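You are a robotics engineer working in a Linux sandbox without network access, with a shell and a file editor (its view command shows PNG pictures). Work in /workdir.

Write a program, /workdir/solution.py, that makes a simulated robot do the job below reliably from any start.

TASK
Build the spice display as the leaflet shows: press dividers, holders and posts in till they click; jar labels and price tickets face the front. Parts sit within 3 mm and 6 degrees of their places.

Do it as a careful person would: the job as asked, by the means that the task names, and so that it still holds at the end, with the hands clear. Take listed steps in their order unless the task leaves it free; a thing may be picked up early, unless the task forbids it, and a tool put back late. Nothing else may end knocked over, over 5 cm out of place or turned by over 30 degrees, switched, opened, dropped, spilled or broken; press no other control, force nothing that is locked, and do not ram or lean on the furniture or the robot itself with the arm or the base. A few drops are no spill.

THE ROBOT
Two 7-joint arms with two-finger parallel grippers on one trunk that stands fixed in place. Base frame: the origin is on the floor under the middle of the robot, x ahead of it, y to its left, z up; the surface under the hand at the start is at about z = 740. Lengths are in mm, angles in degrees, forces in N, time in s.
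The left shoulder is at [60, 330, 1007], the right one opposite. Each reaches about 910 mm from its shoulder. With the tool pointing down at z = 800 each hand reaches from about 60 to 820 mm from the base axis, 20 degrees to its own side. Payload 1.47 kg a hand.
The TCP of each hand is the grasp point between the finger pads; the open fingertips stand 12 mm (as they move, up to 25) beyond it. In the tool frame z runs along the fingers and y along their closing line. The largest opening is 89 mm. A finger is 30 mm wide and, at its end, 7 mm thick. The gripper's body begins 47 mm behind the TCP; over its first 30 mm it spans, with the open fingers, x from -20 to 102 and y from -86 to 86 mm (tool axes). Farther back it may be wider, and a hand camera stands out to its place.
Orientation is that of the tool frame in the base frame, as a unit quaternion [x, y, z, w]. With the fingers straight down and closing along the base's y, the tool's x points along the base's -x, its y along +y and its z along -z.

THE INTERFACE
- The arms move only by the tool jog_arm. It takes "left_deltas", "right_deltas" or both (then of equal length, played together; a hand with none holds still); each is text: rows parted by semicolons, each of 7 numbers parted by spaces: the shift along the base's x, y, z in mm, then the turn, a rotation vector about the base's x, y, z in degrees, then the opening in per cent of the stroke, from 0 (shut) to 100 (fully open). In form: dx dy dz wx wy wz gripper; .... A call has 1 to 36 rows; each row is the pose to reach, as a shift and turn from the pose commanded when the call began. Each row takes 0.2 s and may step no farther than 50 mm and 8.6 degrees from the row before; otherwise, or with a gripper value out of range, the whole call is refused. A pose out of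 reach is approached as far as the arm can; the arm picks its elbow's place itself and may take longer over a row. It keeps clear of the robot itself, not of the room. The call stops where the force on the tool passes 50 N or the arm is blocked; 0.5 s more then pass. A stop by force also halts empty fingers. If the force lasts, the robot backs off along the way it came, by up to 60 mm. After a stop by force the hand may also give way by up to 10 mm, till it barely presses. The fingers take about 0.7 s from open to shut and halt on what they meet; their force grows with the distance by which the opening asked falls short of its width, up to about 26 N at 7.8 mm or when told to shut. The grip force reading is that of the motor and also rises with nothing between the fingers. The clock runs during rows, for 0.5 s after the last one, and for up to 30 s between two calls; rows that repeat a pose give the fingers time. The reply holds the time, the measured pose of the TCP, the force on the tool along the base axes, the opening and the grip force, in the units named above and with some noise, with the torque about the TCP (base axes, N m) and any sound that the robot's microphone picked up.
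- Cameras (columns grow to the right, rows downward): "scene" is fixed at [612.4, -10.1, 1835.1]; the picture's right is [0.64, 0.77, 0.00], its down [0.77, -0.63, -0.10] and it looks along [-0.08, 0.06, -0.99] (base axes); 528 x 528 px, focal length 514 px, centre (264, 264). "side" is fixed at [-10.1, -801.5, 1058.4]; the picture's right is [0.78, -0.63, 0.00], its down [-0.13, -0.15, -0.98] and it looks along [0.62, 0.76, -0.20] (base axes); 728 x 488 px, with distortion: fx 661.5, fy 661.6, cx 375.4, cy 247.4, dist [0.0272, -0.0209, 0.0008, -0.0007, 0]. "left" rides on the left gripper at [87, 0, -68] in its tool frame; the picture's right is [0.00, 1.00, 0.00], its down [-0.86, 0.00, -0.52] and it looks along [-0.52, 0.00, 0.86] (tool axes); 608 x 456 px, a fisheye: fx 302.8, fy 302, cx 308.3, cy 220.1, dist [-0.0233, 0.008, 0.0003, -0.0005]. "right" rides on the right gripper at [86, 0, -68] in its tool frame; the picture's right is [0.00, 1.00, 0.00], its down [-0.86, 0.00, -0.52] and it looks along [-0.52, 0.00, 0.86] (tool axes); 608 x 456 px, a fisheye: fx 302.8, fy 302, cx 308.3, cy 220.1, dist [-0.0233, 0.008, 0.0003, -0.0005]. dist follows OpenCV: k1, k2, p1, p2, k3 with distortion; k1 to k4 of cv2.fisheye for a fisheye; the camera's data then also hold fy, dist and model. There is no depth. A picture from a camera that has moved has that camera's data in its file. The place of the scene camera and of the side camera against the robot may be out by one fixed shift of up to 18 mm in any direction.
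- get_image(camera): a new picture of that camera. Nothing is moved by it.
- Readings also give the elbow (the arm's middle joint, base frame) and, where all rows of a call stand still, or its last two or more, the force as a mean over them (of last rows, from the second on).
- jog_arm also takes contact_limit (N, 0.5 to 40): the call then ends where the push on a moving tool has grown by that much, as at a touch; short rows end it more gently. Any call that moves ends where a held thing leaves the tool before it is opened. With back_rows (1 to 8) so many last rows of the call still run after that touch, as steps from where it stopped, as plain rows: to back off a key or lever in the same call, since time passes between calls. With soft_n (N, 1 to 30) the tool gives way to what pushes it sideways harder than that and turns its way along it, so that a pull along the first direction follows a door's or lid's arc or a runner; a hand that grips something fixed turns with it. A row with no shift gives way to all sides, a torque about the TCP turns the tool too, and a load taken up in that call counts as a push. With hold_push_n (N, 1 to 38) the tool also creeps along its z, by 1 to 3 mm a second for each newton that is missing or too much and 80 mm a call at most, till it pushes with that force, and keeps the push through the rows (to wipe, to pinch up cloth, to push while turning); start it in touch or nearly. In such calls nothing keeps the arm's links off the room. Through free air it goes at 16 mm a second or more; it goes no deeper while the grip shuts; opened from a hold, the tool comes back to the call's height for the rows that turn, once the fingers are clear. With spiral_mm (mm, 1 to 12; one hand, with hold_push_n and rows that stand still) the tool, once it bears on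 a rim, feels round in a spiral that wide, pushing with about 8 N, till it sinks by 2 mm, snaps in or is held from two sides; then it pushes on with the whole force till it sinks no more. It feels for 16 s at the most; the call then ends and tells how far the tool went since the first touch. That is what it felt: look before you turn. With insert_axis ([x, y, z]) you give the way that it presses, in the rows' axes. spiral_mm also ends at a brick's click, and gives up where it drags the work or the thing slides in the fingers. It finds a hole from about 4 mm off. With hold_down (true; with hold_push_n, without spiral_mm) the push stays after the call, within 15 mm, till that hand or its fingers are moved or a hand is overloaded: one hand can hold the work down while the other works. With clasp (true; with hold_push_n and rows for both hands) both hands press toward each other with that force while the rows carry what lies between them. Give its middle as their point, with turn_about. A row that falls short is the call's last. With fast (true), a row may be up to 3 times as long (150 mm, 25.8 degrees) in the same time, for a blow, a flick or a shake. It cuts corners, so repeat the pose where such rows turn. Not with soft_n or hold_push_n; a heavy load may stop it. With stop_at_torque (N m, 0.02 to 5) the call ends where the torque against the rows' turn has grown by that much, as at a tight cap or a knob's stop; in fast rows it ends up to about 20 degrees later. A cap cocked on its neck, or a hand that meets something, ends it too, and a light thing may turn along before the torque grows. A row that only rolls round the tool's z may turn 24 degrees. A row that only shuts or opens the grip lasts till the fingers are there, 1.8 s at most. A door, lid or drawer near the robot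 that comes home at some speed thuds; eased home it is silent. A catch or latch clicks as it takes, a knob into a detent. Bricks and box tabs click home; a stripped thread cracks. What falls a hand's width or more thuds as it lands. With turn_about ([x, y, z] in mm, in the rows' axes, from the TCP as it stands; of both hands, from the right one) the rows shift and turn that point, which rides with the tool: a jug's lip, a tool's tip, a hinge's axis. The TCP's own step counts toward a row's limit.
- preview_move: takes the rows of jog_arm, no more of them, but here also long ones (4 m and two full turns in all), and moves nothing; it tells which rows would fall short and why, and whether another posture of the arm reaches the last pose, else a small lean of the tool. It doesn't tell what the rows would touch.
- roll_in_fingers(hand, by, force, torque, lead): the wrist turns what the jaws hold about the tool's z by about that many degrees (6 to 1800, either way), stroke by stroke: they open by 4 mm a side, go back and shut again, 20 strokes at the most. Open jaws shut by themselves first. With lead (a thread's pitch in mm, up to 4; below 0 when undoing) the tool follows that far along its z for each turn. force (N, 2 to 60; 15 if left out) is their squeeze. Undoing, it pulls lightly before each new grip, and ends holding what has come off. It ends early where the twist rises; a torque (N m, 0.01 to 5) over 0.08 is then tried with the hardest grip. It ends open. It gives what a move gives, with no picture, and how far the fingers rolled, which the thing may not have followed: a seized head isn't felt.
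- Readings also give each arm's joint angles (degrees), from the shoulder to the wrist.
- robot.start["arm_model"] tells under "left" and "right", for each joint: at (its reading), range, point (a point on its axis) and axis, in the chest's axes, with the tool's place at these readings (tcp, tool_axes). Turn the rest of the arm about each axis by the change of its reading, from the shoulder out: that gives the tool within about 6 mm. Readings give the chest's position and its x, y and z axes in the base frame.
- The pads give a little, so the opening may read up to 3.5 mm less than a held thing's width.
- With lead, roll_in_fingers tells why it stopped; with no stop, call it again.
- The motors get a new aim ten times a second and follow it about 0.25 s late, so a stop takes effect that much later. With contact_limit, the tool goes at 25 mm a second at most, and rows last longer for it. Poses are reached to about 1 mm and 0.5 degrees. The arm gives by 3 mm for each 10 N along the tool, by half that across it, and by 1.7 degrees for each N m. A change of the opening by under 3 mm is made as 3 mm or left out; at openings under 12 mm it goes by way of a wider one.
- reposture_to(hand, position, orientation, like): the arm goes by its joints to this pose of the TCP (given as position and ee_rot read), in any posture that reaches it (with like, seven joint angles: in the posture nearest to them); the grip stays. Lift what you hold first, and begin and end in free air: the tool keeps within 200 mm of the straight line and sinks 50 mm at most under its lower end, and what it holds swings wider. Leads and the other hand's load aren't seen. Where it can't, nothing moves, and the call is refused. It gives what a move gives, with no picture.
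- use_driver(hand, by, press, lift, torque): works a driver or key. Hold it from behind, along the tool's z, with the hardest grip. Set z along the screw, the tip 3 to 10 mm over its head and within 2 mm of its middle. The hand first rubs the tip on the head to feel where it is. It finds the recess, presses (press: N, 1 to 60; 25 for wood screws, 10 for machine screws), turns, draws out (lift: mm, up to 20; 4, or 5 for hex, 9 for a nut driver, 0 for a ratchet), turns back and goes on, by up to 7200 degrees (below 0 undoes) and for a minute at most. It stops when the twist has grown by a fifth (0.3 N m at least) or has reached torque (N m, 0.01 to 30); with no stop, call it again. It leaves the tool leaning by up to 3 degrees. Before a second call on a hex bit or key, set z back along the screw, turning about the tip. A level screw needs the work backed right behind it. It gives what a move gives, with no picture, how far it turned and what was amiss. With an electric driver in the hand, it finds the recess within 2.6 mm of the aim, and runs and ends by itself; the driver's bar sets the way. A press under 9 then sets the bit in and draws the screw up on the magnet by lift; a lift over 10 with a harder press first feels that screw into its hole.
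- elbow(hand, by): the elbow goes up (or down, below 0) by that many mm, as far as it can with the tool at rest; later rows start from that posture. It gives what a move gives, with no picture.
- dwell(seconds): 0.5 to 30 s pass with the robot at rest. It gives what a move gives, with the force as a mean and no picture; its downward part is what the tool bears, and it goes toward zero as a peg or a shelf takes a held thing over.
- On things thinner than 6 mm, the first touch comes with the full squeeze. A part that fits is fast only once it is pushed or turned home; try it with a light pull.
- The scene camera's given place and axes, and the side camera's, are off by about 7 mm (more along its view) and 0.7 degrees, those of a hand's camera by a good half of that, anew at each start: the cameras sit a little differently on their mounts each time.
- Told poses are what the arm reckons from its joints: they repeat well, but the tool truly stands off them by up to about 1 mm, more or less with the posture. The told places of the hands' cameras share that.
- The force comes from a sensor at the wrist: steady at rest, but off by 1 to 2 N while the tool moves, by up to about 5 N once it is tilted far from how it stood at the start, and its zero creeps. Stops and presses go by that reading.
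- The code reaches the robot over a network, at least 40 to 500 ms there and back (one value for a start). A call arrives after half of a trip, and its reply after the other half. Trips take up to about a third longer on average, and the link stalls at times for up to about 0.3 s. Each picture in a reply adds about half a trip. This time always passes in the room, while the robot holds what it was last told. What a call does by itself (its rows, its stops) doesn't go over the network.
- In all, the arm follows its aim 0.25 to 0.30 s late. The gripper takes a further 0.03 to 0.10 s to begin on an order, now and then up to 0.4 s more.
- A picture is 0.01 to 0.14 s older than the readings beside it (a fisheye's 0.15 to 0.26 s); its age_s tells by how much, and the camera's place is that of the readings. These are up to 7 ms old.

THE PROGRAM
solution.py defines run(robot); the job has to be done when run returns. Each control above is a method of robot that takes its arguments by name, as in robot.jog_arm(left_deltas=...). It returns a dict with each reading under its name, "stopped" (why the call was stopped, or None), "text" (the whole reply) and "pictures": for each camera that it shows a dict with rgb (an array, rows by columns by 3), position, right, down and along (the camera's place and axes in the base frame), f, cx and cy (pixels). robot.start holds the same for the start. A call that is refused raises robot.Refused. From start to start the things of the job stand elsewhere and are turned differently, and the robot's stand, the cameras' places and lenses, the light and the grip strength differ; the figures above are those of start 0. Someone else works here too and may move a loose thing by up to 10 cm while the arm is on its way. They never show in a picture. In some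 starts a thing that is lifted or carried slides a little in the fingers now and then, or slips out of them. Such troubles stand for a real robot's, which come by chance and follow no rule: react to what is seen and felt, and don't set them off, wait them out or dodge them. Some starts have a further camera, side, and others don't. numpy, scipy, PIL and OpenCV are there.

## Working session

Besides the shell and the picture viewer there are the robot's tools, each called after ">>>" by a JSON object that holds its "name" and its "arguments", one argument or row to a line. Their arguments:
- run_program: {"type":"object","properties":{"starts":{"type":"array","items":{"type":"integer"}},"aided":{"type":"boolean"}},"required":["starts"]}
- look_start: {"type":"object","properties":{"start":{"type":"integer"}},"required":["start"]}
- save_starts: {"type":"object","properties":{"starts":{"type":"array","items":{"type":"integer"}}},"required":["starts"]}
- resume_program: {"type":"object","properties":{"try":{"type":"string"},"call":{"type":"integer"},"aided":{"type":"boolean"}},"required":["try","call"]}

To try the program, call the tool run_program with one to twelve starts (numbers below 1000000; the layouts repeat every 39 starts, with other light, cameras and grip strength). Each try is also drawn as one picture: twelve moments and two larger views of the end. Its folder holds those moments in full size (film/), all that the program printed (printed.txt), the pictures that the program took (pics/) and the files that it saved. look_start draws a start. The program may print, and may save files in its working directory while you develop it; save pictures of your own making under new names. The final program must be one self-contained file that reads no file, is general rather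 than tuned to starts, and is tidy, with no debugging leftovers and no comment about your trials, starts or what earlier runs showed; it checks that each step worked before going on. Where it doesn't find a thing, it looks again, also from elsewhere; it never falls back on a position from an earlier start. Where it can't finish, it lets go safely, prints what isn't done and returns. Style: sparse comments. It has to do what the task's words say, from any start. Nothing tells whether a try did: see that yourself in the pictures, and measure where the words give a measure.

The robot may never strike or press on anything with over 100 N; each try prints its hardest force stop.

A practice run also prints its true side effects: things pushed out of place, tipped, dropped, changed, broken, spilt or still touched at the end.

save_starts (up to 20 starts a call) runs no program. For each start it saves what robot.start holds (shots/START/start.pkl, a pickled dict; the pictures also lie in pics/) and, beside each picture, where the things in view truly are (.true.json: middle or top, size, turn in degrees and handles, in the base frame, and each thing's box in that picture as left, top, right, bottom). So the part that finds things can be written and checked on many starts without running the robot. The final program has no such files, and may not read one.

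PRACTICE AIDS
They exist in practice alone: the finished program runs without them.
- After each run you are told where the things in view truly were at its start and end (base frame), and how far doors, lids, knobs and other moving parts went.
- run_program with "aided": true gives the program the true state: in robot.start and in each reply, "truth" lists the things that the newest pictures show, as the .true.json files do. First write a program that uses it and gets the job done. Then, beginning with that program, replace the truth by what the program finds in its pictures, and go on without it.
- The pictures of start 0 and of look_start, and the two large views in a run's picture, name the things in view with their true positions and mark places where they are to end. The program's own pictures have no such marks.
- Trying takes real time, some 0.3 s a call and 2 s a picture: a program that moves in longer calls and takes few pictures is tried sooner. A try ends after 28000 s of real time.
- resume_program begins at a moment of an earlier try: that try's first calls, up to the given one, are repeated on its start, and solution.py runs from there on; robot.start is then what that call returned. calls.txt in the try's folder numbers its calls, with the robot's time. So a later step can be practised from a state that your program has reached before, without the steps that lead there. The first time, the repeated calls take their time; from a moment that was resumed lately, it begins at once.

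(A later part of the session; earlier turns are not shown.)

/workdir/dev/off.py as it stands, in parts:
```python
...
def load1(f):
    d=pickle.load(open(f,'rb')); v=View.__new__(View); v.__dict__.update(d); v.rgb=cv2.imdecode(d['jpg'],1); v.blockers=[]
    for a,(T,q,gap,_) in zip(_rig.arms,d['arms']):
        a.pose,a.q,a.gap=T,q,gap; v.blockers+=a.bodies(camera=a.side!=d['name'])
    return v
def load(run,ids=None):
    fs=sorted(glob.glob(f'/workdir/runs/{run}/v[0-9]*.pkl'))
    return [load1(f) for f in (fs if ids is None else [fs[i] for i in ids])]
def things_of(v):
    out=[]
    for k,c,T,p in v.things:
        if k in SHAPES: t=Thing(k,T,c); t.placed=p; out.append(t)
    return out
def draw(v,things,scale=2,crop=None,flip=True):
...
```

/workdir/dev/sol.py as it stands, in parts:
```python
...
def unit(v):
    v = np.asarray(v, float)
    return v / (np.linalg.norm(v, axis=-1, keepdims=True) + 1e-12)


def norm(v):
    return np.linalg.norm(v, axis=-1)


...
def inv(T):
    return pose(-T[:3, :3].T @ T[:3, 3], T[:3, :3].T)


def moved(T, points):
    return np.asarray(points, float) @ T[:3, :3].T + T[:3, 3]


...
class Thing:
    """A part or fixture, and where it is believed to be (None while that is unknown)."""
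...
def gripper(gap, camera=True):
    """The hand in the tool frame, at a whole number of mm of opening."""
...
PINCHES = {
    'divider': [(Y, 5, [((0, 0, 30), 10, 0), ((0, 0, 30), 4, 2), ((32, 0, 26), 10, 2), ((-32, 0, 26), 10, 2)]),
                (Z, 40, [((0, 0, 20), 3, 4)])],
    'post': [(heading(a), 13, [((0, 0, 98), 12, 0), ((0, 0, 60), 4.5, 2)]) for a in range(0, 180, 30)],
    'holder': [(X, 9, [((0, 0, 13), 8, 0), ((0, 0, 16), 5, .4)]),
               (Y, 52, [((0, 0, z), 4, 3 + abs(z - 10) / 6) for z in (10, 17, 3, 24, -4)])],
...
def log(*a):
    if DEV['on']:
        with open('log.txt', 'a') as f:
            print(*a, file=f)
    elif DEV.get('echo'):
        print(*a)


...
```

>>> {"name": "run_program", "arguments": {
  "starts": [1,3,4,7,10,18,21,26],
  "aided": true
}}

```text
start 1: the program ran to its end; ended at 1296 s after 539 calls; force stops 0; side effects: none; picture: runs/013_start1/film.png
truly, at the start (base frame, mm): header sign middle [664.0, -240.0, 779.0], turned -90.0 degrees; red price ticket middle [498.0, 280.0, 770.0], turned -90.0 degrees; chilli flake jar middle [698.0, 360.0, 794.0], turned -76.0 degrees; chilli flake jar middle [598.0, 440.0, 794.0], turned -112.0 degrees; yellow price ticket middle [498.0, 440.0, 770.0], turned -90.0 degrees; five spice jar middle [698.0, 280.0, 794.0], turned -82.0 degrees; five spice jar middle [598.0, 360.0, 794.0], turned -65.0 degrees; green price ticket middle [498.0, 360.0, 770.0], turned -90.0 degrees; green pepper jar middle [698.0, 440.0, 794.0], turned -100.0 degrees; green pepper jar middle [598.0, 280.0, 794.0], turned -107.0 degrees; lane divider middle [518.0, -162.0, 768.0], turned -90.0 degrees; lane divider middle [518.0, -214.0, 768.0], turned -90.0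 degrees; lane divider middle [518.0, -266.0, 768.0], turned -90.0 degrees; lane divider middle [518.0, -318.0, 768.0], turned -90.0 degrees; ticket holder middle [613.0, -158.0, 758.0], turned -90.0 degrees; ticket holder middle [689.0, -385.0, 746.0], turned -18.0 degrees
truly, at the end (base frame, mm): header sign middle [686.0, 61.0, 901.0], turned -90.0 degrees; red price ticket middle [548.0, 118.0, 780.0], turned -90.0 degrees; chilli flake jar middle [639.0, 119.0, 800.0], turned -90.0 degrees; chilli flake jar middle [587.0, 119.0, 800.0], turned -85.0 degrees; yellow price ticket middle [548.0, 60.0, 780.0], turned -90.0 degrees; five spice jar middle [588.0, 60.0, 800.0], turned -92.0 degrees; five spice jar middle [639.0, 59.0, 800.0], turned -92.0 degrees; green price ticket middle [548.0, 2.0, 780.0], turned -90.0 degrees; green pepper jar middle [588.0, 2.0, 800.0], turned -86.0 degrees; green pepper jar middle [639.0, 2.0, 800.0], turned -90.0 degrees; lane divider middle [610.0, 147.0, 774.0], turned -90.0 degrees; lane divider middle [610.0, 89.0, 774.0], turned -90.0 degrees; lane divider middle [610.0, 31.0, 774.0], turned -90.0 degrees; lane divider middle [610.0, -27.0, 774.0], turned -90.0 degrees; ticket holder middle [548.0, 118.0, 764.0], turned -90.0 degrees; ticket holder middle [548.0, 2.0, 764.0], turned 90.0 degrees
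The display is built.

start 3: the program ran to its end; ended at 1317 s after 538 calls; force stops 0; side effects: none; picture: runs/013_start3/film.png
truly, at the start (base frame, mm): header sign middle [664.0, -240.0, 779.0], turned -90.0 degrees; red price ticket middle [498.0, 280.0, 770.0], turned -90.0 degrees; chilli flake jar middle [698.0, 360.0, 794.0], turned -76.0 degrees; chilli flake jar middle [598.0, 440.0, 794.0], turned -112.0 degrees; yellow price ticket middle [498.0, 440.0, 770.0], turned -90.0 degrees; five spice jar middle [698.0, 280.0, 794.0], turned -82.0 degrees; five spice jar middle [598.0, 360.0, 794.0], turned -65.0 degrees; green price ticket middle [498.0, 360.0, 770.0], turned -90.0 degrees; green pepper jar middle [698.0, 440.0, 794.0], turned -100.0 degrees; green pepper jar middle [598.0, 280.0, 794.0], turned -107.0 degrees; lane divider middle [518.0, -162.0, 768.0], turned -90.0 degrees; lane divider middle [518.0, -214.0, 768.0], turned -90.0 degrees; lane divider middle [518.0, -266.0, 768.0], turned -90.0 degrees; lane divider middle [518.0, -318.0, 768.0], turned -90.0 degrees; ticket holder middle [711.0, -90.0, 746.0], turned 6.0 degrees; ticket holder middle [672.0, -382.0, 746.0], turned -11.0 degrees
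truly, at the end (base frame, mm): header sign middle [686.0, 61.0, 901.0], turned -90.0 degrees; red price ticket middle [549.0, 118.0, 780.0], turned -90.0 degrees; chilli flake jar middle [587.0, 119.0, 800.0], turned -87.0 degrees; chilli flake jar middle [639.0, 118.0, 800.0], turned -91.0 degrees; yellow price ticket middle [548.0, 59.0, 780.0], turned -90.0 degrees; five spice jar middle [590.0, 59.0, 800.0], turned -91.0 degrees; five spice jar middle [639.0, 60.0, 800.0], turned -90.0 degrees; green price ticket middle [549.0, 2.0, 780.0], turned -90.0 degrees; green pepper jar middle [588.0, 1.0, 800.0], turned -91.0 degrees; green pepper jar middle [640.0, 2.0, 800.0], turned -91.0 degrees; lane divider middle [610.0, 147.0, 774.0], turned -90.0 degrees; lane divider middle [610.0, 89.0, 774.0], turned -90.0 degrees; lane divider middle [611.0, 31.0, 774.0], turned -90.0 degrees; lane divider middle [611.0, -27.0, 774.0], turned -90.0 degrees; ticket holder middle [549.0, 1.0, 764.0], turned 90.0 degrees; ticket holder middle [548.0, 60.0, 764.0], turned -90.0 degrees
Not done: front yellow jar there is no way to bring the yellow jar to its place
The display is built.

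start 4: the program ran to its end; ended at 1223 s after 474 calls; force stops 0; side effects: none; picture: runs/013_start4/film.png
truly, at the start (base frame, mm): header sign middle [538.0, -159.0, 779.0], turned -70.0 degrees; red price ticket middle [398.0, 280.0, 770.0], turned -90.0 degrees; chilli flake jar middle [598.0, 360.0, 794.0], turned -76.0 degrees; chilli flake jar middle [498.0, 440.0, 794.0], turned -112.0 degrees; yellow price ticket middle [398.0, 440.0, 770.0], turned -90.0 degrees; five spice jar middle [598.0, 280.0, 794.0], turned -82.0 degrees; five spice jar middle [498.0, 360.0, 794.0], turned -65.0 degrees; green price ticket middle [398.0, 360.0, 770.0], turned -90.0 degrees; green pepper jar middle [598.0, 440.0, 794.0], turned -100.0 degrees; green pepper jar middle [498.0, 280.0, 794.0], turned -107.0 degrees; lane divider middle [404.0, -181.0, 768.0], turned -78.0 degrees; lane divider middle [415.0, -232.0, 768.0], turned -78.0 degrees; lane divider middle [425.0, -282.0, 768.0], turned -78.0 degrees; lane divider middle [436.0, -333.0, 768.0], turned -78.0 degrees; ticket holder middle [496.0, -157.0, 758.0], turned -78.0 degrees; ticket holder middle [513.0, -237.0, 758.0], turned -78.0 degrees
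truly, at the end (base frame, mm): header sign middle [587.0, 61.0, 901.0], turned -90.0 degrees; red price ticket middle [449.0, 118.0, 780.0], turned -90.0 degrees; chilli flake jar middle [539.0, 118.0, 800.0], turned -89.0 degrees; chilli flake jar middle [488.0, 120.0, 800.0], turned -90.0 degrees; yellow price ticket middle [449.0, 60.0, 780.0], turned -90.0 degrees; five spice jar middle [489.0, 59.0, 800.0], turned -88.0 degrees; five spice jar middle [540.0, 60.0, 800.0], turned -90.0 degrees; green price ticket middle [449.0, 2.0, 780.0], turned -90.0 degrees; green pepper jar middle [488.0, 2.0, 800.0], turned -89.0 degrees; green pepper jar middle [540.0, 3.0, 800.0], turned -89.0 degrees; lane divider middle [510.0, 148.0, 774.0], turned -90.0 degrees; lane divider middle [510.0, 90.0, 774.0], turned -90.0 degrees; lane divider middle [511.0, 32.0, 774.0], turned -89.0 degrees; lane divider middle [511.0, -26.0, 774.0], turned -90.0 degrees; ticket holder middle [449.0, 3.0, 764.0], turned -90.0 degrees; ticket holder middle [448.0, 118.0, 764.0], turned -90.0 degrees
Not done: front yellow jar there is no way to bring the yellow jar to its place
The display is built.

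start 7: the program ran to its end; ended at 1184 s after 517 calls; force stops 0; side effects: none; picture: runs/013_start7/film.png
truly, at the start (base frame, mm): header sign middle [619.0, -186.0, 779.0], turned 77.0 degrees; red price ticket middle [448.0, 280.0, 770.0], turned -90.0 degrees; chilli flake jar middle [648.0, 360.0, 794.0], turned -76.0 degrees; chilli flake jar middle [548.0, 440.0, 794.0], turned -112.0 degrees; yellow price ticket middle [448.0, 440.0, 770.0], turned -90.0 degrees; five spice jar middle [648.0, 280.0, 794.0], turned -82.0 degrees; five spice jar middle [548.0, 360.0, 794.0], turned -65.0 degrees; green price ticket middle [448.0, 360.0, 770.0], turned -90.0 degrees; green pepper jar middle [648.0, 440.0, 794.0], turned -100.0 degrees; green pepper jar middle [548.0, 280.0, 794.0], turned -107.0 degrees; lane divider middle [468.0, -162.0, 768.0], turned -90.0 degrees; lane divider middle [468.0, -214.0, 768.0], turned -90.0 degrees; lane divider middle [468.0, -266.0, 768.0], turned -90.0 degrees; lane divider middle [468.0, -318.0, 768.0], turned -90.0 degrees; ticket holder middle [563.0, -158.0, 758.0], turned -90.0 degrees; ticket holder middle [563.0, -240.0, 758.0], turned -90.0 degrees
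truly, at the end (base frame, mm): header sign middle [636.0, 60.0, 901.0], turned 90.0 degrees; red price ticket middle [498.0, 118.0, 780.0], turned -90.0 degrees; chilli flake jar middle [536.0, 118.0, 800.0], turned -86.0 degrees; chilli flake jar middle [588.0, 118.0, 800.0], turned -90.0 degrees; yellow price ticket middle [498.0, 60.0, 780.0], turned -90.0 degrees; five spice jar middle [537.0, 59.0, 800.0], turned -91.0 degrees; five spice jar middle [589.0, 59.0, 800.0], turned -89.0 degrees; green price ticket middle [498.0, 2.0, 780.0], turned -90.0 degrees; green pepper jar middle [537.0, 1.0, 800.0], turned -91.0 degrees; green pepper jar middle [589.0, 2.0, 800.0], turned -90.0 degrees; lane divider middle [559.0, 147.0, 774.0], turned -90.0 degrees; lane divider middle [560.0, 89.0, 774.0], turned -90.0 degrees; lane divider middle [560.0, 31.0, 774.0], turned -90.0 degrees; lane divider middle [560.0, -27.0, 774.0], turned -90.0 degrees; ticket holder middle [498.0, 59.0, 764.0], turned -90.0 degrees; ticket holder middle [498.0, 2.0, 764.0], turned -90.0 degrees
The display is built.

start 10: the program ran to its end; ended at 1135 s after 487 calls; force stops 0; side effects: none; picture: runs/013_start10/film.png
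truly, at the start (base frame, mm): header sign middle [647.0, -379.0, 777.0], turned 91.0 degrees; red price ticket middle [498.0, 280.0, 770.0], turned -90.0 degrees; chilli flake jar middle [698.0, 360.0, 794.0], turned -76.0 degrees; chilli flake jar middle [598.0, 440.0, 794.0], turned -112.0 degrees; yellow price ticket middle [498.0, 440.0, 770.0], turned -90.0 degrees; five spice jar middle [698.0, 280.0, 794.0], turned -82.0 degrees; five spice jar middle [598.0, 360.0, 794.0], turned -65.0 degrees; green price ticket middle [498.0, 360.0, 770.0], turned -90.0 degrees; green pepper jar middle [698.0, 440.0, 794.0], turned -100.0 degrees; green pepper jar middle [598.0, 280.0, 794.0], turned -107.0 degrees; lane divider middle [518.0, -162.0, 768.0], turned -90.0 degrees; lane divider middle [518.0, -214.0, 768.0], turned -90.0 degrees; lane divider middle [518.0, -266.0, 768.0], turned -90.0 degrees; lane divider middle [518.0, -318.0, 768.0], turned -90.0 degrees; ticket holder middle [613.0, -158.0, 758.0], turned -90.0 degrees; ticket holder middle [613.0, -240.0, 758.0], turned -90.0 degrees
truly, at the end (base frame, mm): header sign middle [685.0, 61.0, 901.0], turned 90.0 degrees; red price ticket middle [547.0, 118.0, 780.0], turned -90.0 degrees; chilli flake jar middle [639.0, 118.0, 800.0], turned -89.0 degrees; chilli flake jar middle [585.0, 118.0, 800.0], turned -84.0 degrees; yellow price ticket middle [548.0, 60.0, 780.0], turned -90.0 degrees; five spice jar middle [587.0, 60.0, 800.0], turned -92.0 degrees; five spice jar middle [640.0, 60.0, 800.0], turned -89.0 degrees; green price ticket middle [548.0, 2.0, 780.0], turned -90.0 degrees; green pepper jar middle [588.0, 2.0, 800.0], turned -92.0 degrees; green pepper jar middle [639.0, 2.0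, 800.0], turned -92.0 degrees; lane divider middle [610.0, 147.0, 774.0], turned -90.0 degrees; lane divider middle [610.0, 89.0, 774.0], turned -90.0 degrees; lane divider middle [610.0, 31.0, 774.0], turned -90.0 degrees; lane divider middle [610.0, -27.0, 774.0], turned -90.0 degrees; ticket holder middle [548.0, 118.0, 764.0], turned -90.0 degrees; ticket holder middle [548.0, 60.0, 764.0], turned -90.0 degrees
The display is built.

start 18: the program ran to its end; ended at 1030 s after 433 calls; force stops 0; side effects: none; picture: runs/013_start18/film.png
truly, at the start (base frame, mm): header sign middle [597.0, -354.0, 779.0], turned -87.0 degrees; red price ticket middle [448.0, 180.0, 770.0], turned -90.0 degrees; chilli flake jar middle [648.0, 260.0, 794.0], turned -76.0 degrees; chilli flake jar middle [548.0, 340.0, 794.0], turned -112.0 degrees; yellow price ticket middle [448.0, 340.0, 770.0], turned -90.0 degrees; five spice jar middle [648.0, 180.0, 794.0], turned -82.0 degrees; five spice jar middle [548.0, 260.0, 794.0], turned -65.0 degrees; green price ticket middle [448.0, 260.0, 770.0], turned -90.0 degrees; green pepper jar middle [648.0, 340.0, 794.0], turned -100.0 degrees; green pepper jar middle [548.0, 180.0, 794.0], turned -107.0 degrees; lane divider middle [468.0, -262.0, 768.0], turned -90.0 degrees; lane divider middle [468.0, -314.0, 768.0], turned -90.0 degrees; lane divider middle [468.0, -366.0, 768.0], turned -90.0 degrees; lane divider middle [468.0, -418.0, 768.0], turned -90.0 degrees; ticket holder middle [563.0, -258.0, 758.0], turned -90.0 degrees; ticket holder middle [563.0, -340.0, 758.0], turned -90.0 degrees
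truly, at the end (base frame, mm): header sign middle [636.0, -39.0, 901.0], turned -90.0 degrees; red price ticket middle [499.0, 18.0, 780.0], turned -90.0 degrees; chilli flake jar middle [589.0, 18.0, 800.0], turned -89.0 degrees; chilli flake jar middle [537.0, 19.0, 800.0], turned -90.0 degrees; yellow price ticket middle [499.0, -40.0, 780.0], turned -90.0 degrees; five spice jar middle [538.0, -40.0, 800.0], turned -91.0 degrees; five spice jar middle [589.0, -40.0, 800.0], turned -90.0 degrees; green price ticket middle [498.0, -98.0, 780.0], turned -90.0 degrees; green pepper jar middle [538.0, -97.0, 800.0], turned -90.0 degrees; green pepper jar middle [589.0, -97.0, 800.0], turned -90.0 degrees; lane divider middle [560.0, 47.0, 774.0], turned -90.0 degrees; lane divider middle [560.0, -11.0, 774.0], turned -90.0 degrees; lane divider middle [560.0, -69.0, 774.0], turned -90.0 degrees; lane divider middle [560.0, -127.0, 774.0], turned -90.0 degrees; ticket holder middle [498.0, 18.0, 764.0], turned -90.0 degrees; ticket holder middle [498.0, -39.0, 764.0], turned -90.0 degrees
Not done: red ticket there is no way to bring the red ticket to its place
The display is built.

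start 21: the program ran to its end; ended at 1121 s after 475 calls; force stops 0; side effects: none; picture: runs/013_start21/film.png
truly, at the start (base frame, mm): header sign middle [692.0, -354.0, 749.0], turned 23.0 degrees; red price ticket middle [448.0, 330.0, 770.0], turned -90.0 degrees; chilli flake jar middle [648.0, 410.0, 794.0], turned -76.0 degrees; chilli flake jar middle [548.0, 490.0, 794.0], turned -112.0 degrees; yellow price ticket middle [448.0, 490.0, 770.0], turned -90.0 degrees; five spice jar middle [648.0, 330.0, 794.0], turned -82.0 degrees; five spice jar middle [548.0, 410.0, 794.0], turned -65.0 degrees; green price ticket middle [448.0, 410.0, 770.0], turned -90.0 degrees; green pepper jar middle [657.0, 484.0, 794.0], turned -69.0 degrees; green pepper jar middle [548.0, 330.0, 794.0], turned -107.0 degrees; lane divider middle [468.0, -112.0, 768.0], turned -90.0 degrees; lane divider middle [468.0, -164.0, 768.0], turned -90.0 degrees; lane divider middle [468.0, -216.0, 768.0], turned -90.0 degrees; lane divider middle [468.0, -268.0, 768.0], turned -90.0 degrees; ticket holder middle [563.0, -108.0, 758.0], turned -90.0 degrees; ticket holder middle [563.0, -190.0, 758.0], turned -90.0 degrees
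truly, at the end (base frame, mm): header sign middle [637.0, 110.0, 901.0], turned -90.0 degrees; red price ticket middle [498.0, 168.0, 780.0], turned -90.0 degrees; chilli flake jar middle [589.0, 168.0, 800.0], turned -90.0 degrees; chilli flake jar middle [537.0, 168.0, 800.0], turned -89.0 degrees; yellow price ticket middle [498.0, 110.0, 780.0], turned -90.0 degrees; five spice jar middle [538.0, 110.0, 800.0], turned -91.0 degrees; five spice jar middle [589.0, 110.0, 800.0], turned -89.0 degrees; green price ticket middle [498.0, 52.0, 780.0], turned -90.0 degrees; green pepper jar middle [589.0, 52.0, 800.0], turned -90.0 degrees; green pepper jar middle [537.0, 52.0, 800.0], turned -94.0 degrees; lane divider middle [560.0, 197.0, 774.0], turned -90.0 degrees; lane divider middle [560.0, 139.0, 774.0], turned -90.0 degrees; lane divider middle [560.0, 81.0, 774.0], turned -90.0 degrees; lane divider middle [560.0, 23.0, 774.0], turned -90.0 degrees; ticket holder middle [498.0, 168.0, 764.0], turned -90.0 degrees; ticket holder middle [498.0, 111.0, 764.0], turned -90.0 degrees
The display is built.

start 26: the program ran to its end; ended at 1277 s after 470 calls; force stops 0; side effects: none; picture: runs/013_start26/film.png
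truly, at the start (base frame, mm): header sign middle [534.0, -528.0, 767.0], turned 0.0 degrees; red price ticket middle [357.0, 119.0, 770.0], turned -85.0 degrees; chilli flake jar middle [549.0, 216.0, 794.0], turned -71.0 degrees; chilli flake jar middle [443.0, 287.0, 794.0], turned -107.0 degrees; yellow price ticket middle [343.0, 278.0, 770.0], turned -85.0 degrees; five spice jar middle [556.0, 137.0, 794.0], turned -77.0 degrees; five spice jar middle [450.0, 208.0, 794.0], turned -60.0 degrees; green price ticket middle [350.0, 199.0, 770.0], turned -85.0 degrees; green pepper jar middle [556.0, 293.0, 794.0], turned 136.0 degrees; green pepper jar middle [464.0, 135.0, 794.0], turned -2.0 degrees; lane divider middle [368.0, -312.0, 768.0], turned -90.0 degrees; lane divider middle [368.0, -364.0, 768.0], turned -90.0 degrees; lane divider middle [368.0, -416.0, 768.0], turned -90.0 degrees; lane divider middle [368.0, -468.0, 768.0], turned -90.0 degrees; ticket holder middle [463.0, -308.0, 758.0], turned -90.0 degrees; ticket holder middle [463.0, -390.0, 758.0], turned -90.0 degrees
truly, at the end (base frame, mm): header sign middle [536.0, -89.0, 901.0], turned 90.0 degrees; red price ticket middle [398.0, -32.0, 780.0], turned -90.0 degrees; chilli flake jar middle [489.0, -32.0, 800.0], turned -90.0 degrees; chilli flake jar middle [437.0, -31.0, 800.0], turned -92.0 degrees; yellow price ticket middle [399.0, -89.0, 780.0], turned -90.0 degrees; five spice jar middle [437.0, -90.0, 800.0], turned -91.0 degrees; five spice jar middle [489.0, -90.0, 800.0], turned -91.0 degrees; green price ticket middle [399.0, -148.0, 780.0], turned -90.0 degrees; green pepper jar middle [438.0, -147.0, 800.0], turned -90.0 degrees; green pepper jar middle [489.0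, -148.0, 800.0], turned -90.0 degrees; lane divider middle [460.0, -3.0, 774.0], turned -90.0 degrees; lane divider middle [460.0, -61.0, 774.0], turned -90.0 degrees; lane divider middle [460.0, -119.0, 774.0], turned -90.0 degrees; lane divider middle [460.0, -177.0, 774.0], turned -90.0 degrees; ticket holder middle [398.0, -31.0, 764.0], turned -90.0 degrees; ticket holder middle [398.0, -90.0, 764.0], turned -90.0 degrees
The display is built.
```

```bash
cd /workdir/dev; cat /tmp/mem.txt | cut -c1-300; echo; python3 res.py 013
```

```text
380 347 351 546 671 971 972 972 976 979 1444 1703 1828 1850 1863 1860 1870 1867 1874 1874 1891 1911 1927 1944 1952 1970 1990 2000 2020 2029 2045 2045 2046 2052 2061 2066 2090 2096 2108 2118 2125 2149 2157 2165 2168 2189 2205 2222 2223 2243 2259 2259 2270 2283 2288 2294 2297 2300 2311 2311 2314 2327 

013_start1 END 1295.3 538 140.36 2294.74
    | [red ticket] TROUBLE the red ticket would not come up | [back green jar] aside green jar  | [front green jar] TROUBLE the green jar is off its place | [front yellow jar] miss x3
    n16 rJ 1.2/-0 rJ 1.2/5 yJ 1.2/-2 yJ 1.2/-2 gJ 1.2/4 gJ 0.7/-0
013_start3 END 1316.3 537 289.77 2425.55
    | [divider 1] TROUBLE the divider slipped out of the fingers | [post 2] TROUBLE the post slipped out of the fingers | [front yellow jar] miss | [front yellow jar] TROUBLE the yellow jar is off its place | [front yellow jar] TROUBLE there is no way to bring the yellow jar to its place x5 | [front yellow jar] SKIP front yellow jar there is no way to bring the yellow jar to its p | [sign] TROUBLE the sign slipped out of the fingers
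    n16 S 1.9/-0 rJ 1.8/3 rJ 1.3/-1 yJ 3.0/-1 yJ 1.4/-0 gJ 1.6/-1 gJ 1.4/-1
013_start4 END 1222.7 473 280.7 2145.57
    | [holder 3] aside sign  | [front yellow jar] TROUBLE the yellow jar is off its place | [front yellow jar] aside yellow jar  x2 | [front yellow jar] TROUBLE the yellow jar could not be taken up x2 | [front yellow jar] TROUBLE there is no way to bring the yellow jar to its place x3 | [front yellow jar] SKIP front yellow jar there is no way to bring the yellow jar to its p
    n16 rJ 1.2/1 rJ 1.5/-0 yJ 2.4/2 yJ 1.3/-0 gJ 0.8/1 gJ 0.3/1
013_start7 END 1183.7 516 136.23 2066.72
    | [divider 4] miss | [holder 1] miss | [holder 3] aside sign  | [red ticket] miss | [back yellow jar] unseen | [front red jar] unseen x2 | [front red jar] TROUBLE the red jar has turned in the fingers | [front red jar] aside red jar  | [front yellow jar] miss
    n16 rJ 1.0/4 rJ 1.0/-0 yJ 1.2/-1 yJ 1.4/1 gJ 1.2/-1 gJ 0.9/-0
013_start10 END 1134.6 486 135.38 1914.87
    | [holder 3] aside sign  | [yellow ticket] TROUBLE the yellow ticket slipped out of the fingers | [front red jar] TROUBLE the red jar slipped out of the fingers
    n16 S 1.9/0 rJ 0.8/1 rJ 2.2/6 yJ 0.8/-2 yJ 1.3/1 gJ 1.3/-2 gJ 0.8/-2
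013_start18 END 1029.3 432 122.29 1764.3
    | [holder 1] aside sign  | [red ticket] TROUBLE the red ticket is off its place | [red ticket] TROUBLE there is no way to bring the red ticket to its place x5 | [red ticket] SKIP red ticket there is no way to bring the red ticket to its place | [back yellow jar] unseen
    n16 rJ 0.5/1 rJ 0.9/0 yJ 1.1/-1 yJ 0.5/0 gJ 1.4/0 gJ 1.0/0
013_start21 END 1121.2 474 127.99 1880.87
    | [divider 2] TROUBLE the divider slipped out of the fingers
    n16 rJ 0.3/0 rJ 0.4/1 yJ 1.1/-1 yJ 0.3/1 gJ 0.3/0 gJ 0.4/-4
013_start26 END 1276.1 469 124.49 2066.26
    | [front green jar] unseen x2 | [front green jar] TROUBLE the green jar has turned in the fingers | [front green jar] TROUBLE there is no way to bring the green jar to its place
    n16 rJ 0.2/0 rJ 0.8/-2 yJ 0.2/-1 yJ 0.2/-1 gJ 1.4/0 gJ 0.2/0
```

```bash
cd /workdir; cat > dev/st.sh <<'EOF'
#!/bin/bash
# st.sh run "step name" [n] [all]: log of one step
awk -v s="STEP $2" 'index($0,"STEP")==1{p=(index($0,s)==1)} p' /workdir/runs/$1/log.txt | grep -v "^fit\|^sight${4:+XX}" | sed -E 's/ q\[[^]]*\]//' | cut -c1-${W:-170} | head -${3:-60}
EOF
chmod +x dev/st.sh; dev/st.sh 013_start1 "front yellow" 200 | grep -v 'view\|^base' | head -48; for s in 3 4 7 10 18 21 26; do dev/st.sh 013_start$s "front yellow" 200 | grep '^plan' | head -1; done
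```

```text
STEP front yellow jar 1139.2 459 125.57 1957.3
print yellow jar (697.9 280.0 751.3 y7.3 t0.1) 4.17
plan yellow jar (697.9 280.0 751.3 y7.3 t0.1) 1.96 left (698.0 280.0 848.1 y-173 t0) 72 left (588.7 61.1 854.1 y180 t0) 50
  #460 t1144 jog l (588.7 3.2 886.4 y178 t1) F[ 0.5  0.8 -0.1] g72.0   
  #461 t1150 jog l (697.4 280.4 882.2 y-173 t0) F[ 0.3  0.8 -0.2] g72.0   
  #463 t1152 jog l (696.7 282.1 882.6 y-173 t0) F[ 0.4  0.5 -0.3] g72.0   
  #464 t1154 jog l (697.5 281.6 848.0 y-173 t0) F[0.3 0.6 0. ] g72.0 7  
  #465 t1156 jog l (697.5 281.5 848.3 y-173 t0) F[ 0.4  0.8 -0.1] g44.8   
  #466 t1157 jog l (696.7 282.1 862.1 y-173 t0) F[ 0.3  1.1 -1.6] g44.8 25  
  #467 t1163 jog l (589.2 60.8 905.1 y-180 t0) F[ 0.2  0.6 -1.3] g44.8   
  #468 t1165 jog r (526.4 -28.1 935.3 y54 t27) F[-0.3  0.4 -0.1] g62.4   
label 1.45 5.36
align 0 (588.3 60.4 808.0 y1.6 t0.5) 0.85 1.86 True [122, 123]
  #471 t1168 jog l (588.9 61.0 897.3 y178 t0) F[ 0.1  1.  -1.6] g44.8   
  #472 t1171 jog l (589.0 61.3 858.3 y178 t0) F[ 0.5  0.4 -0.6] g44.8 4  
  #473 t1173 jog r (511.9 -47.2 914.6 y55 t37) F[-0.2  0.4  0.2] g62.4   
label 78.0 0.61
low (588.2 61.6 760.7 y-0.4 t0.2) (np.float64(0.7503511707325916), np.float64(0.29713619436489547)) [124, 125]
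  #476 t1175 jog l (589.1 61.3 858.3 y178 t1) F[ 0.4  0.5 -0.4] g44.8   
  #477 t1177 jog l (589.6 61.1 857.9 y178 t0) F[0.1 1.1 0.6] g44.8 4 row 3 (left hand): touch 
seat yellow jar False (588.8 61.2 760.3 y-0.4 t0.3) (588.4 61.2 757.3 y-0.2 t0.0)
  #478 t1182 jog l (588.9 61.0 904.9 y178 t0) F[ 0.4  0.8 -1.5] g44.8 6  
  #479 t1184 jog l (588.0 60.6 905.7 y179 t1) F[ 0.4  0.8 -1.5] g44.8   
label 0.19 5.6
align 0 (588.3 61.2 808.7 y0.4 t0.4) 0.47 0.72 True [126, 127]
  #482 t1187 jog l (588.3 60.4 897.1 y178 t0) F[ 0.5  0.7 -1.5] g44.8   
  #483 t1190 jog l (588.0 61.0 858.2 y178 t0) F[ 0.6  0.8 -1.2] g44.8 4  
label 76.0 0.81
low (587.5 61.3 761.2 y-0.2 t0.1) (np.float64(0.6200823254025473), np.float64(0.13394394565019171)) [128, 129]
  #486 t1193 jog l (588.4 60.8 857.9 y178 t1) F[0.9 0.7 0.6] g44.8   
  #487 t1194 jog l (588.8 60.4 857.9 y178 t0) F[0.7 0.9 0.6] g44.8 4 row 4 (left hand): touch 
seat yellow jar False (588.3 60.5 760.9 y-0.2 t0.2) (588.1 61.3 757.3 y-0.2 t0.0)
  #488 t1200 jog l (587.9 61.0 904.5 y178 t0) F[ 0.5  0.5 -1.5] g44.8 6  
  #489 t1201 jog l (587.8 61.1 904.9 y178 t1) F[ 0.3  0.7 -1.9] g44.8   
label 0.67 5.25
align 0 (588.4 61.8 808.1 y0.5 t0.6) 0.46 0.94 True [130, 131]
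  #492 t1204 jog l (588.7 61.0 897.1 y178 t1) F[ 0.3  0.7 -1.4] g44.8   
  #493 t1207 jog l (588.5 61.5 857.9 y178 t1) F[ 0.6  0.8 -1.2] g44.8 4  
label 76.0 1.02
low (587.8 61.8 760.6 y0.1 t0.2) (np.float64(1.0739137484998185), np.float64(0.3542152489553013)) [132, 133]
  #496 t1210 jog l (588.6 61.4 858.0 y177 t1) F[ 0.7  0.6 -0.2] g44.8   
  #497 t1212 jog l (589.0 61.0 858.0 y177 t1) F[1.2 0.7 0.1] g44.8 4 row 4 (left hand): touch 
seat yellow jar False (589.1 61.1 760.7 y-0.4 t0.4) (588.5 61.3 757.3 y-0.2 t0.0)
  #498 t1217 jog l (589.0 61.4 904.8 y177 t1) F[ 0.4  0.7 -1.2] g44.8 6  
  #499 t1218 jog l (588.3 61.3 905.1 y178 t1) F[ 0.3  0.7 -1.4] g44.8   
label -0.47 5.14
align 0 (588.5 62.1 808.2 y-0.4 t0.4) 0.63 0.42 True [134, 135]
  #502 t1221 jog l (589.0 61.2 897.1 y178 t1) F[ 0.5  0.5 -1.2] g44.8   
plan yellow jar (698.6 279.7 750.8 y8.6 t0.2) 1.94 left (698.8 279.8 847.6 y-171 t0) 72 left (587.8 60.4 853.5 y180 t0) 50
plan yellow jar (597.9 280.1 751.8 y5.8 t0.0) 1.97 left (598.0 280.1 848.6 y-174 t0) 72 left (488.2 60.7 854.6 y-180 t0) 50
plan yellow jar (646.5 279.8 751.3 y7.4 t0.1) 1.95 left (646.6 279.8 848.1 y-173 t0) 72 left (536.7 60.4 854.0 y180 t0) 50
plan yellow jar (697.8 280.1 751.4 y8.0 t0.2) 1.8 left (698.1 280.2 848.2 y-172 t0) 72 left (587.0 60.4 854.0 y180 t0) 53
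plan yellow jar (647.8 179.6 751.6 y7.1 t0.1) 1.81 left (647.9 179.7 848.4 y-173 t0) 72 left (537.3 -39.7 854.4 y180 t0) 53
plan yellow jar (647.7 330.6 752.4 y7.4 t0.1) 1.82 left (647.8 330.7 849.2 y-173 t0) 72 left (537.0 110.7 855.1 y-180 t0) 53
plan yellow jar (556.4 136.6 751.9 y11.8 t0.1) 1.79 left (556.5 136.8 848.7 y-168 t0) 72 left (437.4 -89.5 854.6 y180 t0) 53
```

```bash
cd /workdir/dev; sed -n 1,37p off.py
```

```text
# offline helpers: load recorded views, overlays
import sys, glob, json; sys.path.insert(0,'/workdir/dev')
from fake import *
from cam import sheet
_rig=Rig(Fake(0))
def load1(f):
    d=pickle.load(open(f,'rb')); v=View.__new__(View); v.__dict__.update(d); v.rgb=cv2.imdecode(d['jpg'],1); v.blockers=[]
    for a,(T,q,gap,_) in zip(_rig.arms,d['arms']):
        a.pose,a.q,a.gap=T,q,gap; v.blockers+=a.bodies(camera=a.side!=d['name'])
    return v
def load(run,ids=None):
    fs=sorted(glob.glob(f'/workdir/runs/{run}/v[0-9]*.pkl'))
    return [load1(f) for f in (fs if ids is None else [fs[i] for i in ids])]
def things_of(v):
    out=[]
    for k,c,T,p in v.things:
        if k in SHAPES: t=Thing(k,T,c); t.placed=p; out.append(t)
    return out
def draw(v,things,scale=2,crop=None,flip=True):
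    im=cv2.resize(v.rgb,None,fx=scale,fy=scale,interpolation=cv2.INTER_CUBIC)
    for t in things:
        if t.pose is None: continue
        E=t.shape.edges; T=inv(t.pose); eye=moved(T,v.eye); w=eye-E[:,:3]
        f1,f2=(E[:,6:9]*w).sum(1)>0,(E[:,9:12]*w).sum(1)>0; c=(E[:,6:9]*E[:,9:12]).sum(1)
        k=(f1!=f2)|(f1&f2&((c<.8)|(c>.9999))); P=E[k,:3]; P=P[~t.shape.hides(eye,P,-.15)]
        for u in v.project(moved(t.pose,P)): cv2.circle(im,tuple(np.round(((u+.5)*scale-.5)*4).astype(int)),2+scale,(255,0,255),-1,cv2.LINE_AA,2)
    if crop is not None:
        c,r=crop; u=(v.project(np.asarray(c,float))+.5)*scale; im=cv2.getRectSubPix(im,(int(2*r*scale),int(2*r*scale*.8)),tuple(map(float,np.round(u))))
    return np.ascontiguousarray(im[::-1,::-1]) if flip and v.fisheye is not None else im
def set9():
    D=pickle.load(open('/workdir/dev/set9.pkl','rb'))
    for V,B in D.values():
        for v in V:
            for a,(T,q,gap,_) in zip(_rig.arms,v.arms): a.pose,a.q,a.gap=T,q,gap; v.blockers+=a.bodies(camera=a.side!=v.name)
    return D
NAMES={'header sign':('sign',None,27.5),'lane divider':('divider',None,16),'ticket holder':('holder',None,6),'red price ticket':('ticket','red',18),'yellow price ticket':('ticket','yellow',18),'green price ticket':('ticket','green',18),
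 'chilli flake jar':('jar','red',42),'five spice jar':('jar','yellow',42),'green pepper jar':('jar','green',42)}
```

```bash
cd /workdir/dev; cat > show.py <<'EOF'
# show.py run ids radius [centre x,y,z | kind]  -> view/s.png
from off import *
run=sys.argv[1]; ids=[int(x) for x in sys.argv[2].split(',')]; r=int(sys.argv[3]); ims=[]
for v in load(run,ids):
    th=things_of(v); c=[float(x) for x in sys.argv[4].split(',')] if len(sys.argv)>4 and sys.argv[4]!='-' else None
    hands=[Thing('hand',T,shape=gripper(round(g))) for (T,q,g,h),n in zip(v.arms,('left','right')) if n!=v.name] if 'h' in sys.argv[5:] else []
    sc=max(1,round(260/r)) if c else 1
    ims.append(draw(v,hands+([t for t in th if t.kind in PINCHES] if 'm' in sys.argv[5:] else []),sc,c and (c,r)))
n=3 if len(ims)>4 or len(ims)==3 else 2
while len(ims)%n and len(ims)>n: ims.append(ims[0]*0)
cv2.imwrite('../view/s.png',np.concatenate([np.concatenate(ims[i:i+n],1) for i in range(0,len(ims),n)])[...,::-1])
EOF
python3 show.py 013_start1 124,125,128,129 65 588,60,840
```

```text
(no output)
```

View /workdir/view/s.png

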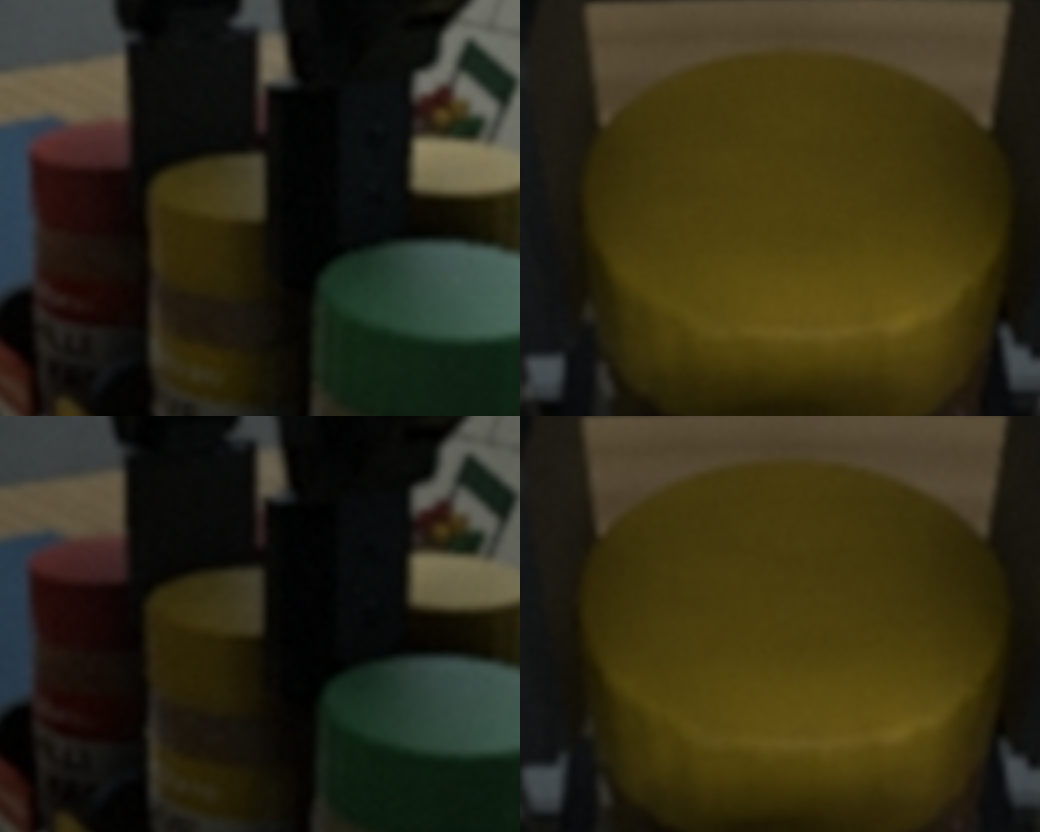

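```bash
cd /workdir/dev; python3 - <<'EOF'
from off import *
ims=[]
best=[]
import glob
for run in ('013_start21','013_start7'):
  for f in sorted(glob.glob(f'../runs/{run}/v*.pkl'))[19:]:
    d=pickle.load(open(f,'rb'))
    if d['name']=='scene': continue
    o=d['arms'][d['name']=='left']; T=o[0]; e=moved(inv(T),d['pose'][:3,3])-(0,0,15)
    if norm(e)<260: best.append((abs(unit(e)[0]),f,o[2]))
best.sort(reverse=True); print(best[:3])
for _,f,g in [best[0],best[2],best[5],best[9]]:
    v=load1(f); T=v.arms[v.name=='left'][0]; v.rgb=(255*(v.rgb/255.)**.55).astype(np.uint8)
    ims.append(draw(v,[Thing('hand',T,shape=gripper(round(g)))],4,(moved(T,(0,0,5)),65)))
cv2.imwrite('../view/s.png',np.concatenate([np.concatenate(ims[i:i+2],1) for i in (0,2)])[...,::-1])
EOF
```

```text
[(np.float64(0.9729311865076248), '../runs/013_start21/v105.pkl', 24.7), (np.float64(0.9640003480103959), '../runs/013_start21/v044.pkl', 20.8), (np.float64(0.9538261593198735), '../runs/013_start21/v104.pkl', 24.7)]
```

View /workdir/view/s.png

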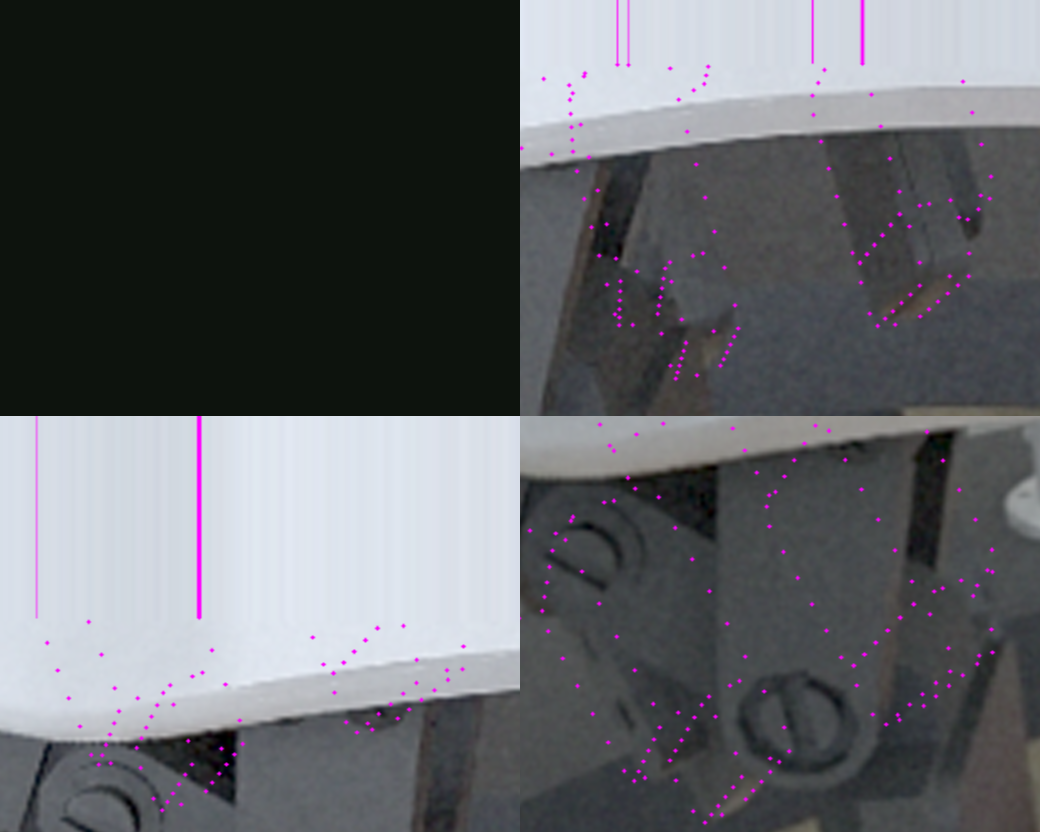

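```bash
cd /workdir; dev/st.sh 013_start18 "red ticket" 40 x | grep -v 'view\|^  #' | head -14; echo; dev/st.sh 013_start1 "red ticket" 22 | grep -v view; echo; dev/st.sh 013_start7 "front red" 100 | grep -v '^  #' | head -30; echo;  dev/st.sh 013_start26 "front green" 100 | grep -v '^  #' | head -30
```

```text
STEP red ticket 522.6 207 60.5 875.23
print red ticket (447.7 180.5 752.6 y0.0 t0.5) 12.18
plan red ticket (447.7 180.5 752.6 y0.0 t0.5) 0.11 left (448.1 180.4 802.6 y90 t1) 28 left (499.3 18.4 811.4 y90 t0) 18
sight red ticket (448.0 179.7 752.6 y-0.5 t0.3) 0.8 364.14 0.56 0.0 1.04
sight red ticket (448.0 179.6 752.6 y-0.5 t0.2) 0.79 650.36 0.54 0.0 1.04
base (568.3 -39.7 757.6 y-0.2 t0.0) 0.78 5468.73
align 0 (499.4 19.1 789.2 y0.2 t0.8) 1.78 0.88 True [49, 50]
seat red ticket True (498.8 18.4 761.6 y-0.4 t0.1) (498.5 18.5 761.4 y-0.2 t0.0)
base (568.3 -39.5 757.6 y-0.2 t0.0) 0.75 5550.66
sight red ticket (500.3 18.5 761.3 y-0.9 t2.1) 0.86 573.38 0.61 0.0 1.14
inspect red ticket (500.3 18.5 761.3 y-0.9 t2.1) 2.1 2.22 1.14 [51, 52]
TROUBLE the red ticket is off its place
print red ticket (500.3 18.5 761.3 y-0.9 t2.1) 20.16
TROUBLE there is no way to bring the red ticket to its place

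STEP red ticket 567.3 209 62.63 964.07
print red ticket (494.2 281.2 750.4 y0.2 t4.7) 0.32
  #210 t575 jog l (454.6 269.6 873.0 y15 t23) F[0.5 0.1 0.3] g24.8   
print red ticket (495.3 280.0 750.6 y-0.2 t4.6) 10.66
plan red ticket (495.3 280.0 750.6 y-0.2 t4.6) 0.19 left (499.3 279.8 800.4 y90 t5) 28 left (550.3 119.1 811.1 y90 t0) 18
  #212 t577 jog l (454.7 269.9 873.2 y15 t23) F[0.5 0.1 0.5] g28.1   
  #213 t581 jog l (502.8 279.7 841.3 y90 t5) F[0.2 0.2 0.4] g28.1   
gone yellow ticket (499.0 440.8 751.4 y-0.3 t0.0)
  #215 t583 jog l (504.1 280.0 841.5 y92 t5) F[0.2 0.4 0.2] g28.1   
  #216 t586 jog l (500.5 279.6 800.8 y92 t5) F[0.4 0.4 0.4] g28.1 7  
  #217 t587 jog l (501.4 279.3 800.8 y92 t4) F[3.  0.2 0.5] g2.4   
  #218 t589 jog l (500.7 280.9 809.4 y92 t5) F[ 3.8  1.1 -8.1] g2.4 25  
  #219 t590 jog l (499.2 281.6 804.8 y91 t5) F[ 3.9  0.9 -7.9] g2.4   
  #220 t592 jog l (498.9 281.6 804.5 y91 t4) F[0.7 0.2 0.1] g28.1   
  #221 t594 jog l (503.8 281.6 844.1 y92 t5) F[ 0.6 -0.1  0. ] g28.1   
TROUBLE the red ticket would not come up
  #222 t599 jog l (499.1 400.0 1017.2 y180 t0) F[0.4 0.5 0.1] g28.1   
  #223 t604 jog r (492.2 -366.3 1009.1 y-167 t9) F[ 0.6  0.1 -0.2] g68.4   
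  #224 t606 jog r (499.7 -399.9 1017.0 y180 t0) F[ 0.3  0.1 -0.3] g68.4   
print red ticket (495.2 282.4 754.3 y1.1 t4.5) 0

STEP front red jar 881.7 379 111.14 1547.58
print red jar (646.9 359.4 751.3 y87.4 t0.0) 2.62
plan red jar (646.9 359.4 751.3 y87.4 t0.0) 0.31 left (646.9 359.4 840.6 y-123 t0) 72 left (536.6 118.7 846.5 y150 t0) 62
base (567.0 60.0 757.1 y-0.1 t0.0) 0.74 4659.12
label -70.0 1.01
align 0 (536.7 118.5 807.9 y0.1 t0.1) 0.83 0.2 False [110, 111]
base (567.1 60.2 757.1 y-0.1 t0.0) 0.72 5165.56
label -80.0 0.0
align 1 (536.3 118.2 802.9 y0.1 t0.3) 0.26 0.33 False [112, 113]
base (566.9 60.2 757.1 y-0.1 t0.0) 0.81 4060.26
label -72.96 6.5
align 2 (535.9 118.5 802.7 y-72.9 t0.3) 0.48 72.77 True [114, 115]
TROUBLE the red jar has turned in the fingers
aside red jar (503.0 337.7 751.1 y-0.1 t0.0)
plan red jar (535.9 118.4 802.8 y-72.9 t0.3) 0.24 left (535.9 118.5 892.6 y150 t1) None left (502.6 337.4 840.9 y-137 t0) 62
print red jar (502.5 337.5 750.9 y-0.2 t0.1) 0.0
print red jar (502.6 337.6 751.0 y-0.3 t0.3) 6.2
plan red jar (502.6 337.6 751.0 y-0.3 t0.3) 0.13 left (503.0 337.6 840.4 y165 t0) 72 left (536.0 118.3 846.5 y165 t0) 62
base (567.0 60.2 757.1 y-0.1 t0.0) 0.74 5275.74
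label 0.77 4.05
align 0 (536.6 118.3 808.0 y0.8 t0.4) 0.53 0.99 True [119, 120]
base (567.2 60.2 757.1 y-0.1 t0.0) 0.67 5879.73
label -4.37 4.75
low (538.3 118.2 761.3 y-4.2 t1.1) (np.float64(2.068930190060001), np.float64(4.322565746127277)) [121, 122]
seat red jar True (536.8 117.9 758.0 y-0.3 t0.5) (536.2 118.2 757.1 y-0.1 t0.0)
base (566.9 60.2 757.1 y-0.1 t0.0) 0.7 5178.7
label 3.79 3.3
inspect red jar (535.7 118.3 757.1 y3.7 t0.3) 0.38 3.81 1.08 [123, 124]

STEP front green jar 993.2 363 96.39 1614.78
print green jar (556.1 293.4 751.9 y158.9 t0.0) 2.75
plan green jar (556.1 293.4 751.9 y158.9 t0.0) 0.67 left (556.1 293.4 841.2 y-171 t0) 72 left (437.4 -147.1 847.1 y30 t0) 62
base (469.1 -89.6 757.8 y-0.1 t0.0) 0.78 3632.98
label 66.0 0.62
align 0 (436.9 -147.7 809.1 y-0.1 t0.7) 1.11 0.69 False [96, 97]
base (469.2 -89.6 757.8 y-0.2 t0.0) 0.79 3846.4
label 68.0 2.4
align 1 (438.1 -147.4 803.9 y-0.1 t0.2) 0.09 0.19 False [98, 99]
base (469.3 -89.5 757.8 y-0.2 t0.0) 0.79 3225.72
label 65.93 4.77
align 2 (438.9 -147.1 803.5 y65.9 t0.4) 0.81 66.02 True [100, 101]
TROUBLE the green jar has turned in the fingers
TROUBLE there is no way to bring the green jar to its place
print green jar (438.4 -147.7 757.8 y37.8 t0.1) 0.16
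found green jar (438.4 -147.7 757.8 y37.8 t0.1) 1.11
print green jar (438.4 -147.7 757.8 y37.8 t0.1) 0.16
print green jar (438.7 -147.5 757.9 y65.8 t0.2) 0.55
print green jar (438.7 -147.6 758.1 y67.1 t0.1) 6.48
plan green jar (438.7 -147.6 758.1 y67.1 t0.1) 1.39 right (438.5 -147.6 847.4 y-143 t0) 58 right (438.2 -147.4 847.1 y150 t0) 62
base (468.3 -89.7 757.8 y-0.1 t0.0) 0.79 5097.1
label -0.88 5.38
align 0 (438.1 -147.8 808.3 y-0.9 t0.2) 1.08 0.76 True [107, 108]
base (468.5 -89.8 757.8 y-0.1 t0.0) 0.79 5075.58
label 0.77 4.68
low (437.1 -148.0 760.9 y0.6 t0.2) (np.float64(0.9823563293544466), np.float64(0.7365591172115449)) [109, 110]
seat green jar True (437.3 -147.9 757.8 y0.1 t0.1) (437.3 -147.7 757.8 y-0.1 t0.0)
base (468.4 -89.6 757.8 y-0.1 t0.0) 0.8 4995.55
label 0.81 5.0
inspect green jar (437.7 -147.6 757.7 y0.7 t0.2) 0.45 0.84 1.11 [111, 112]
```

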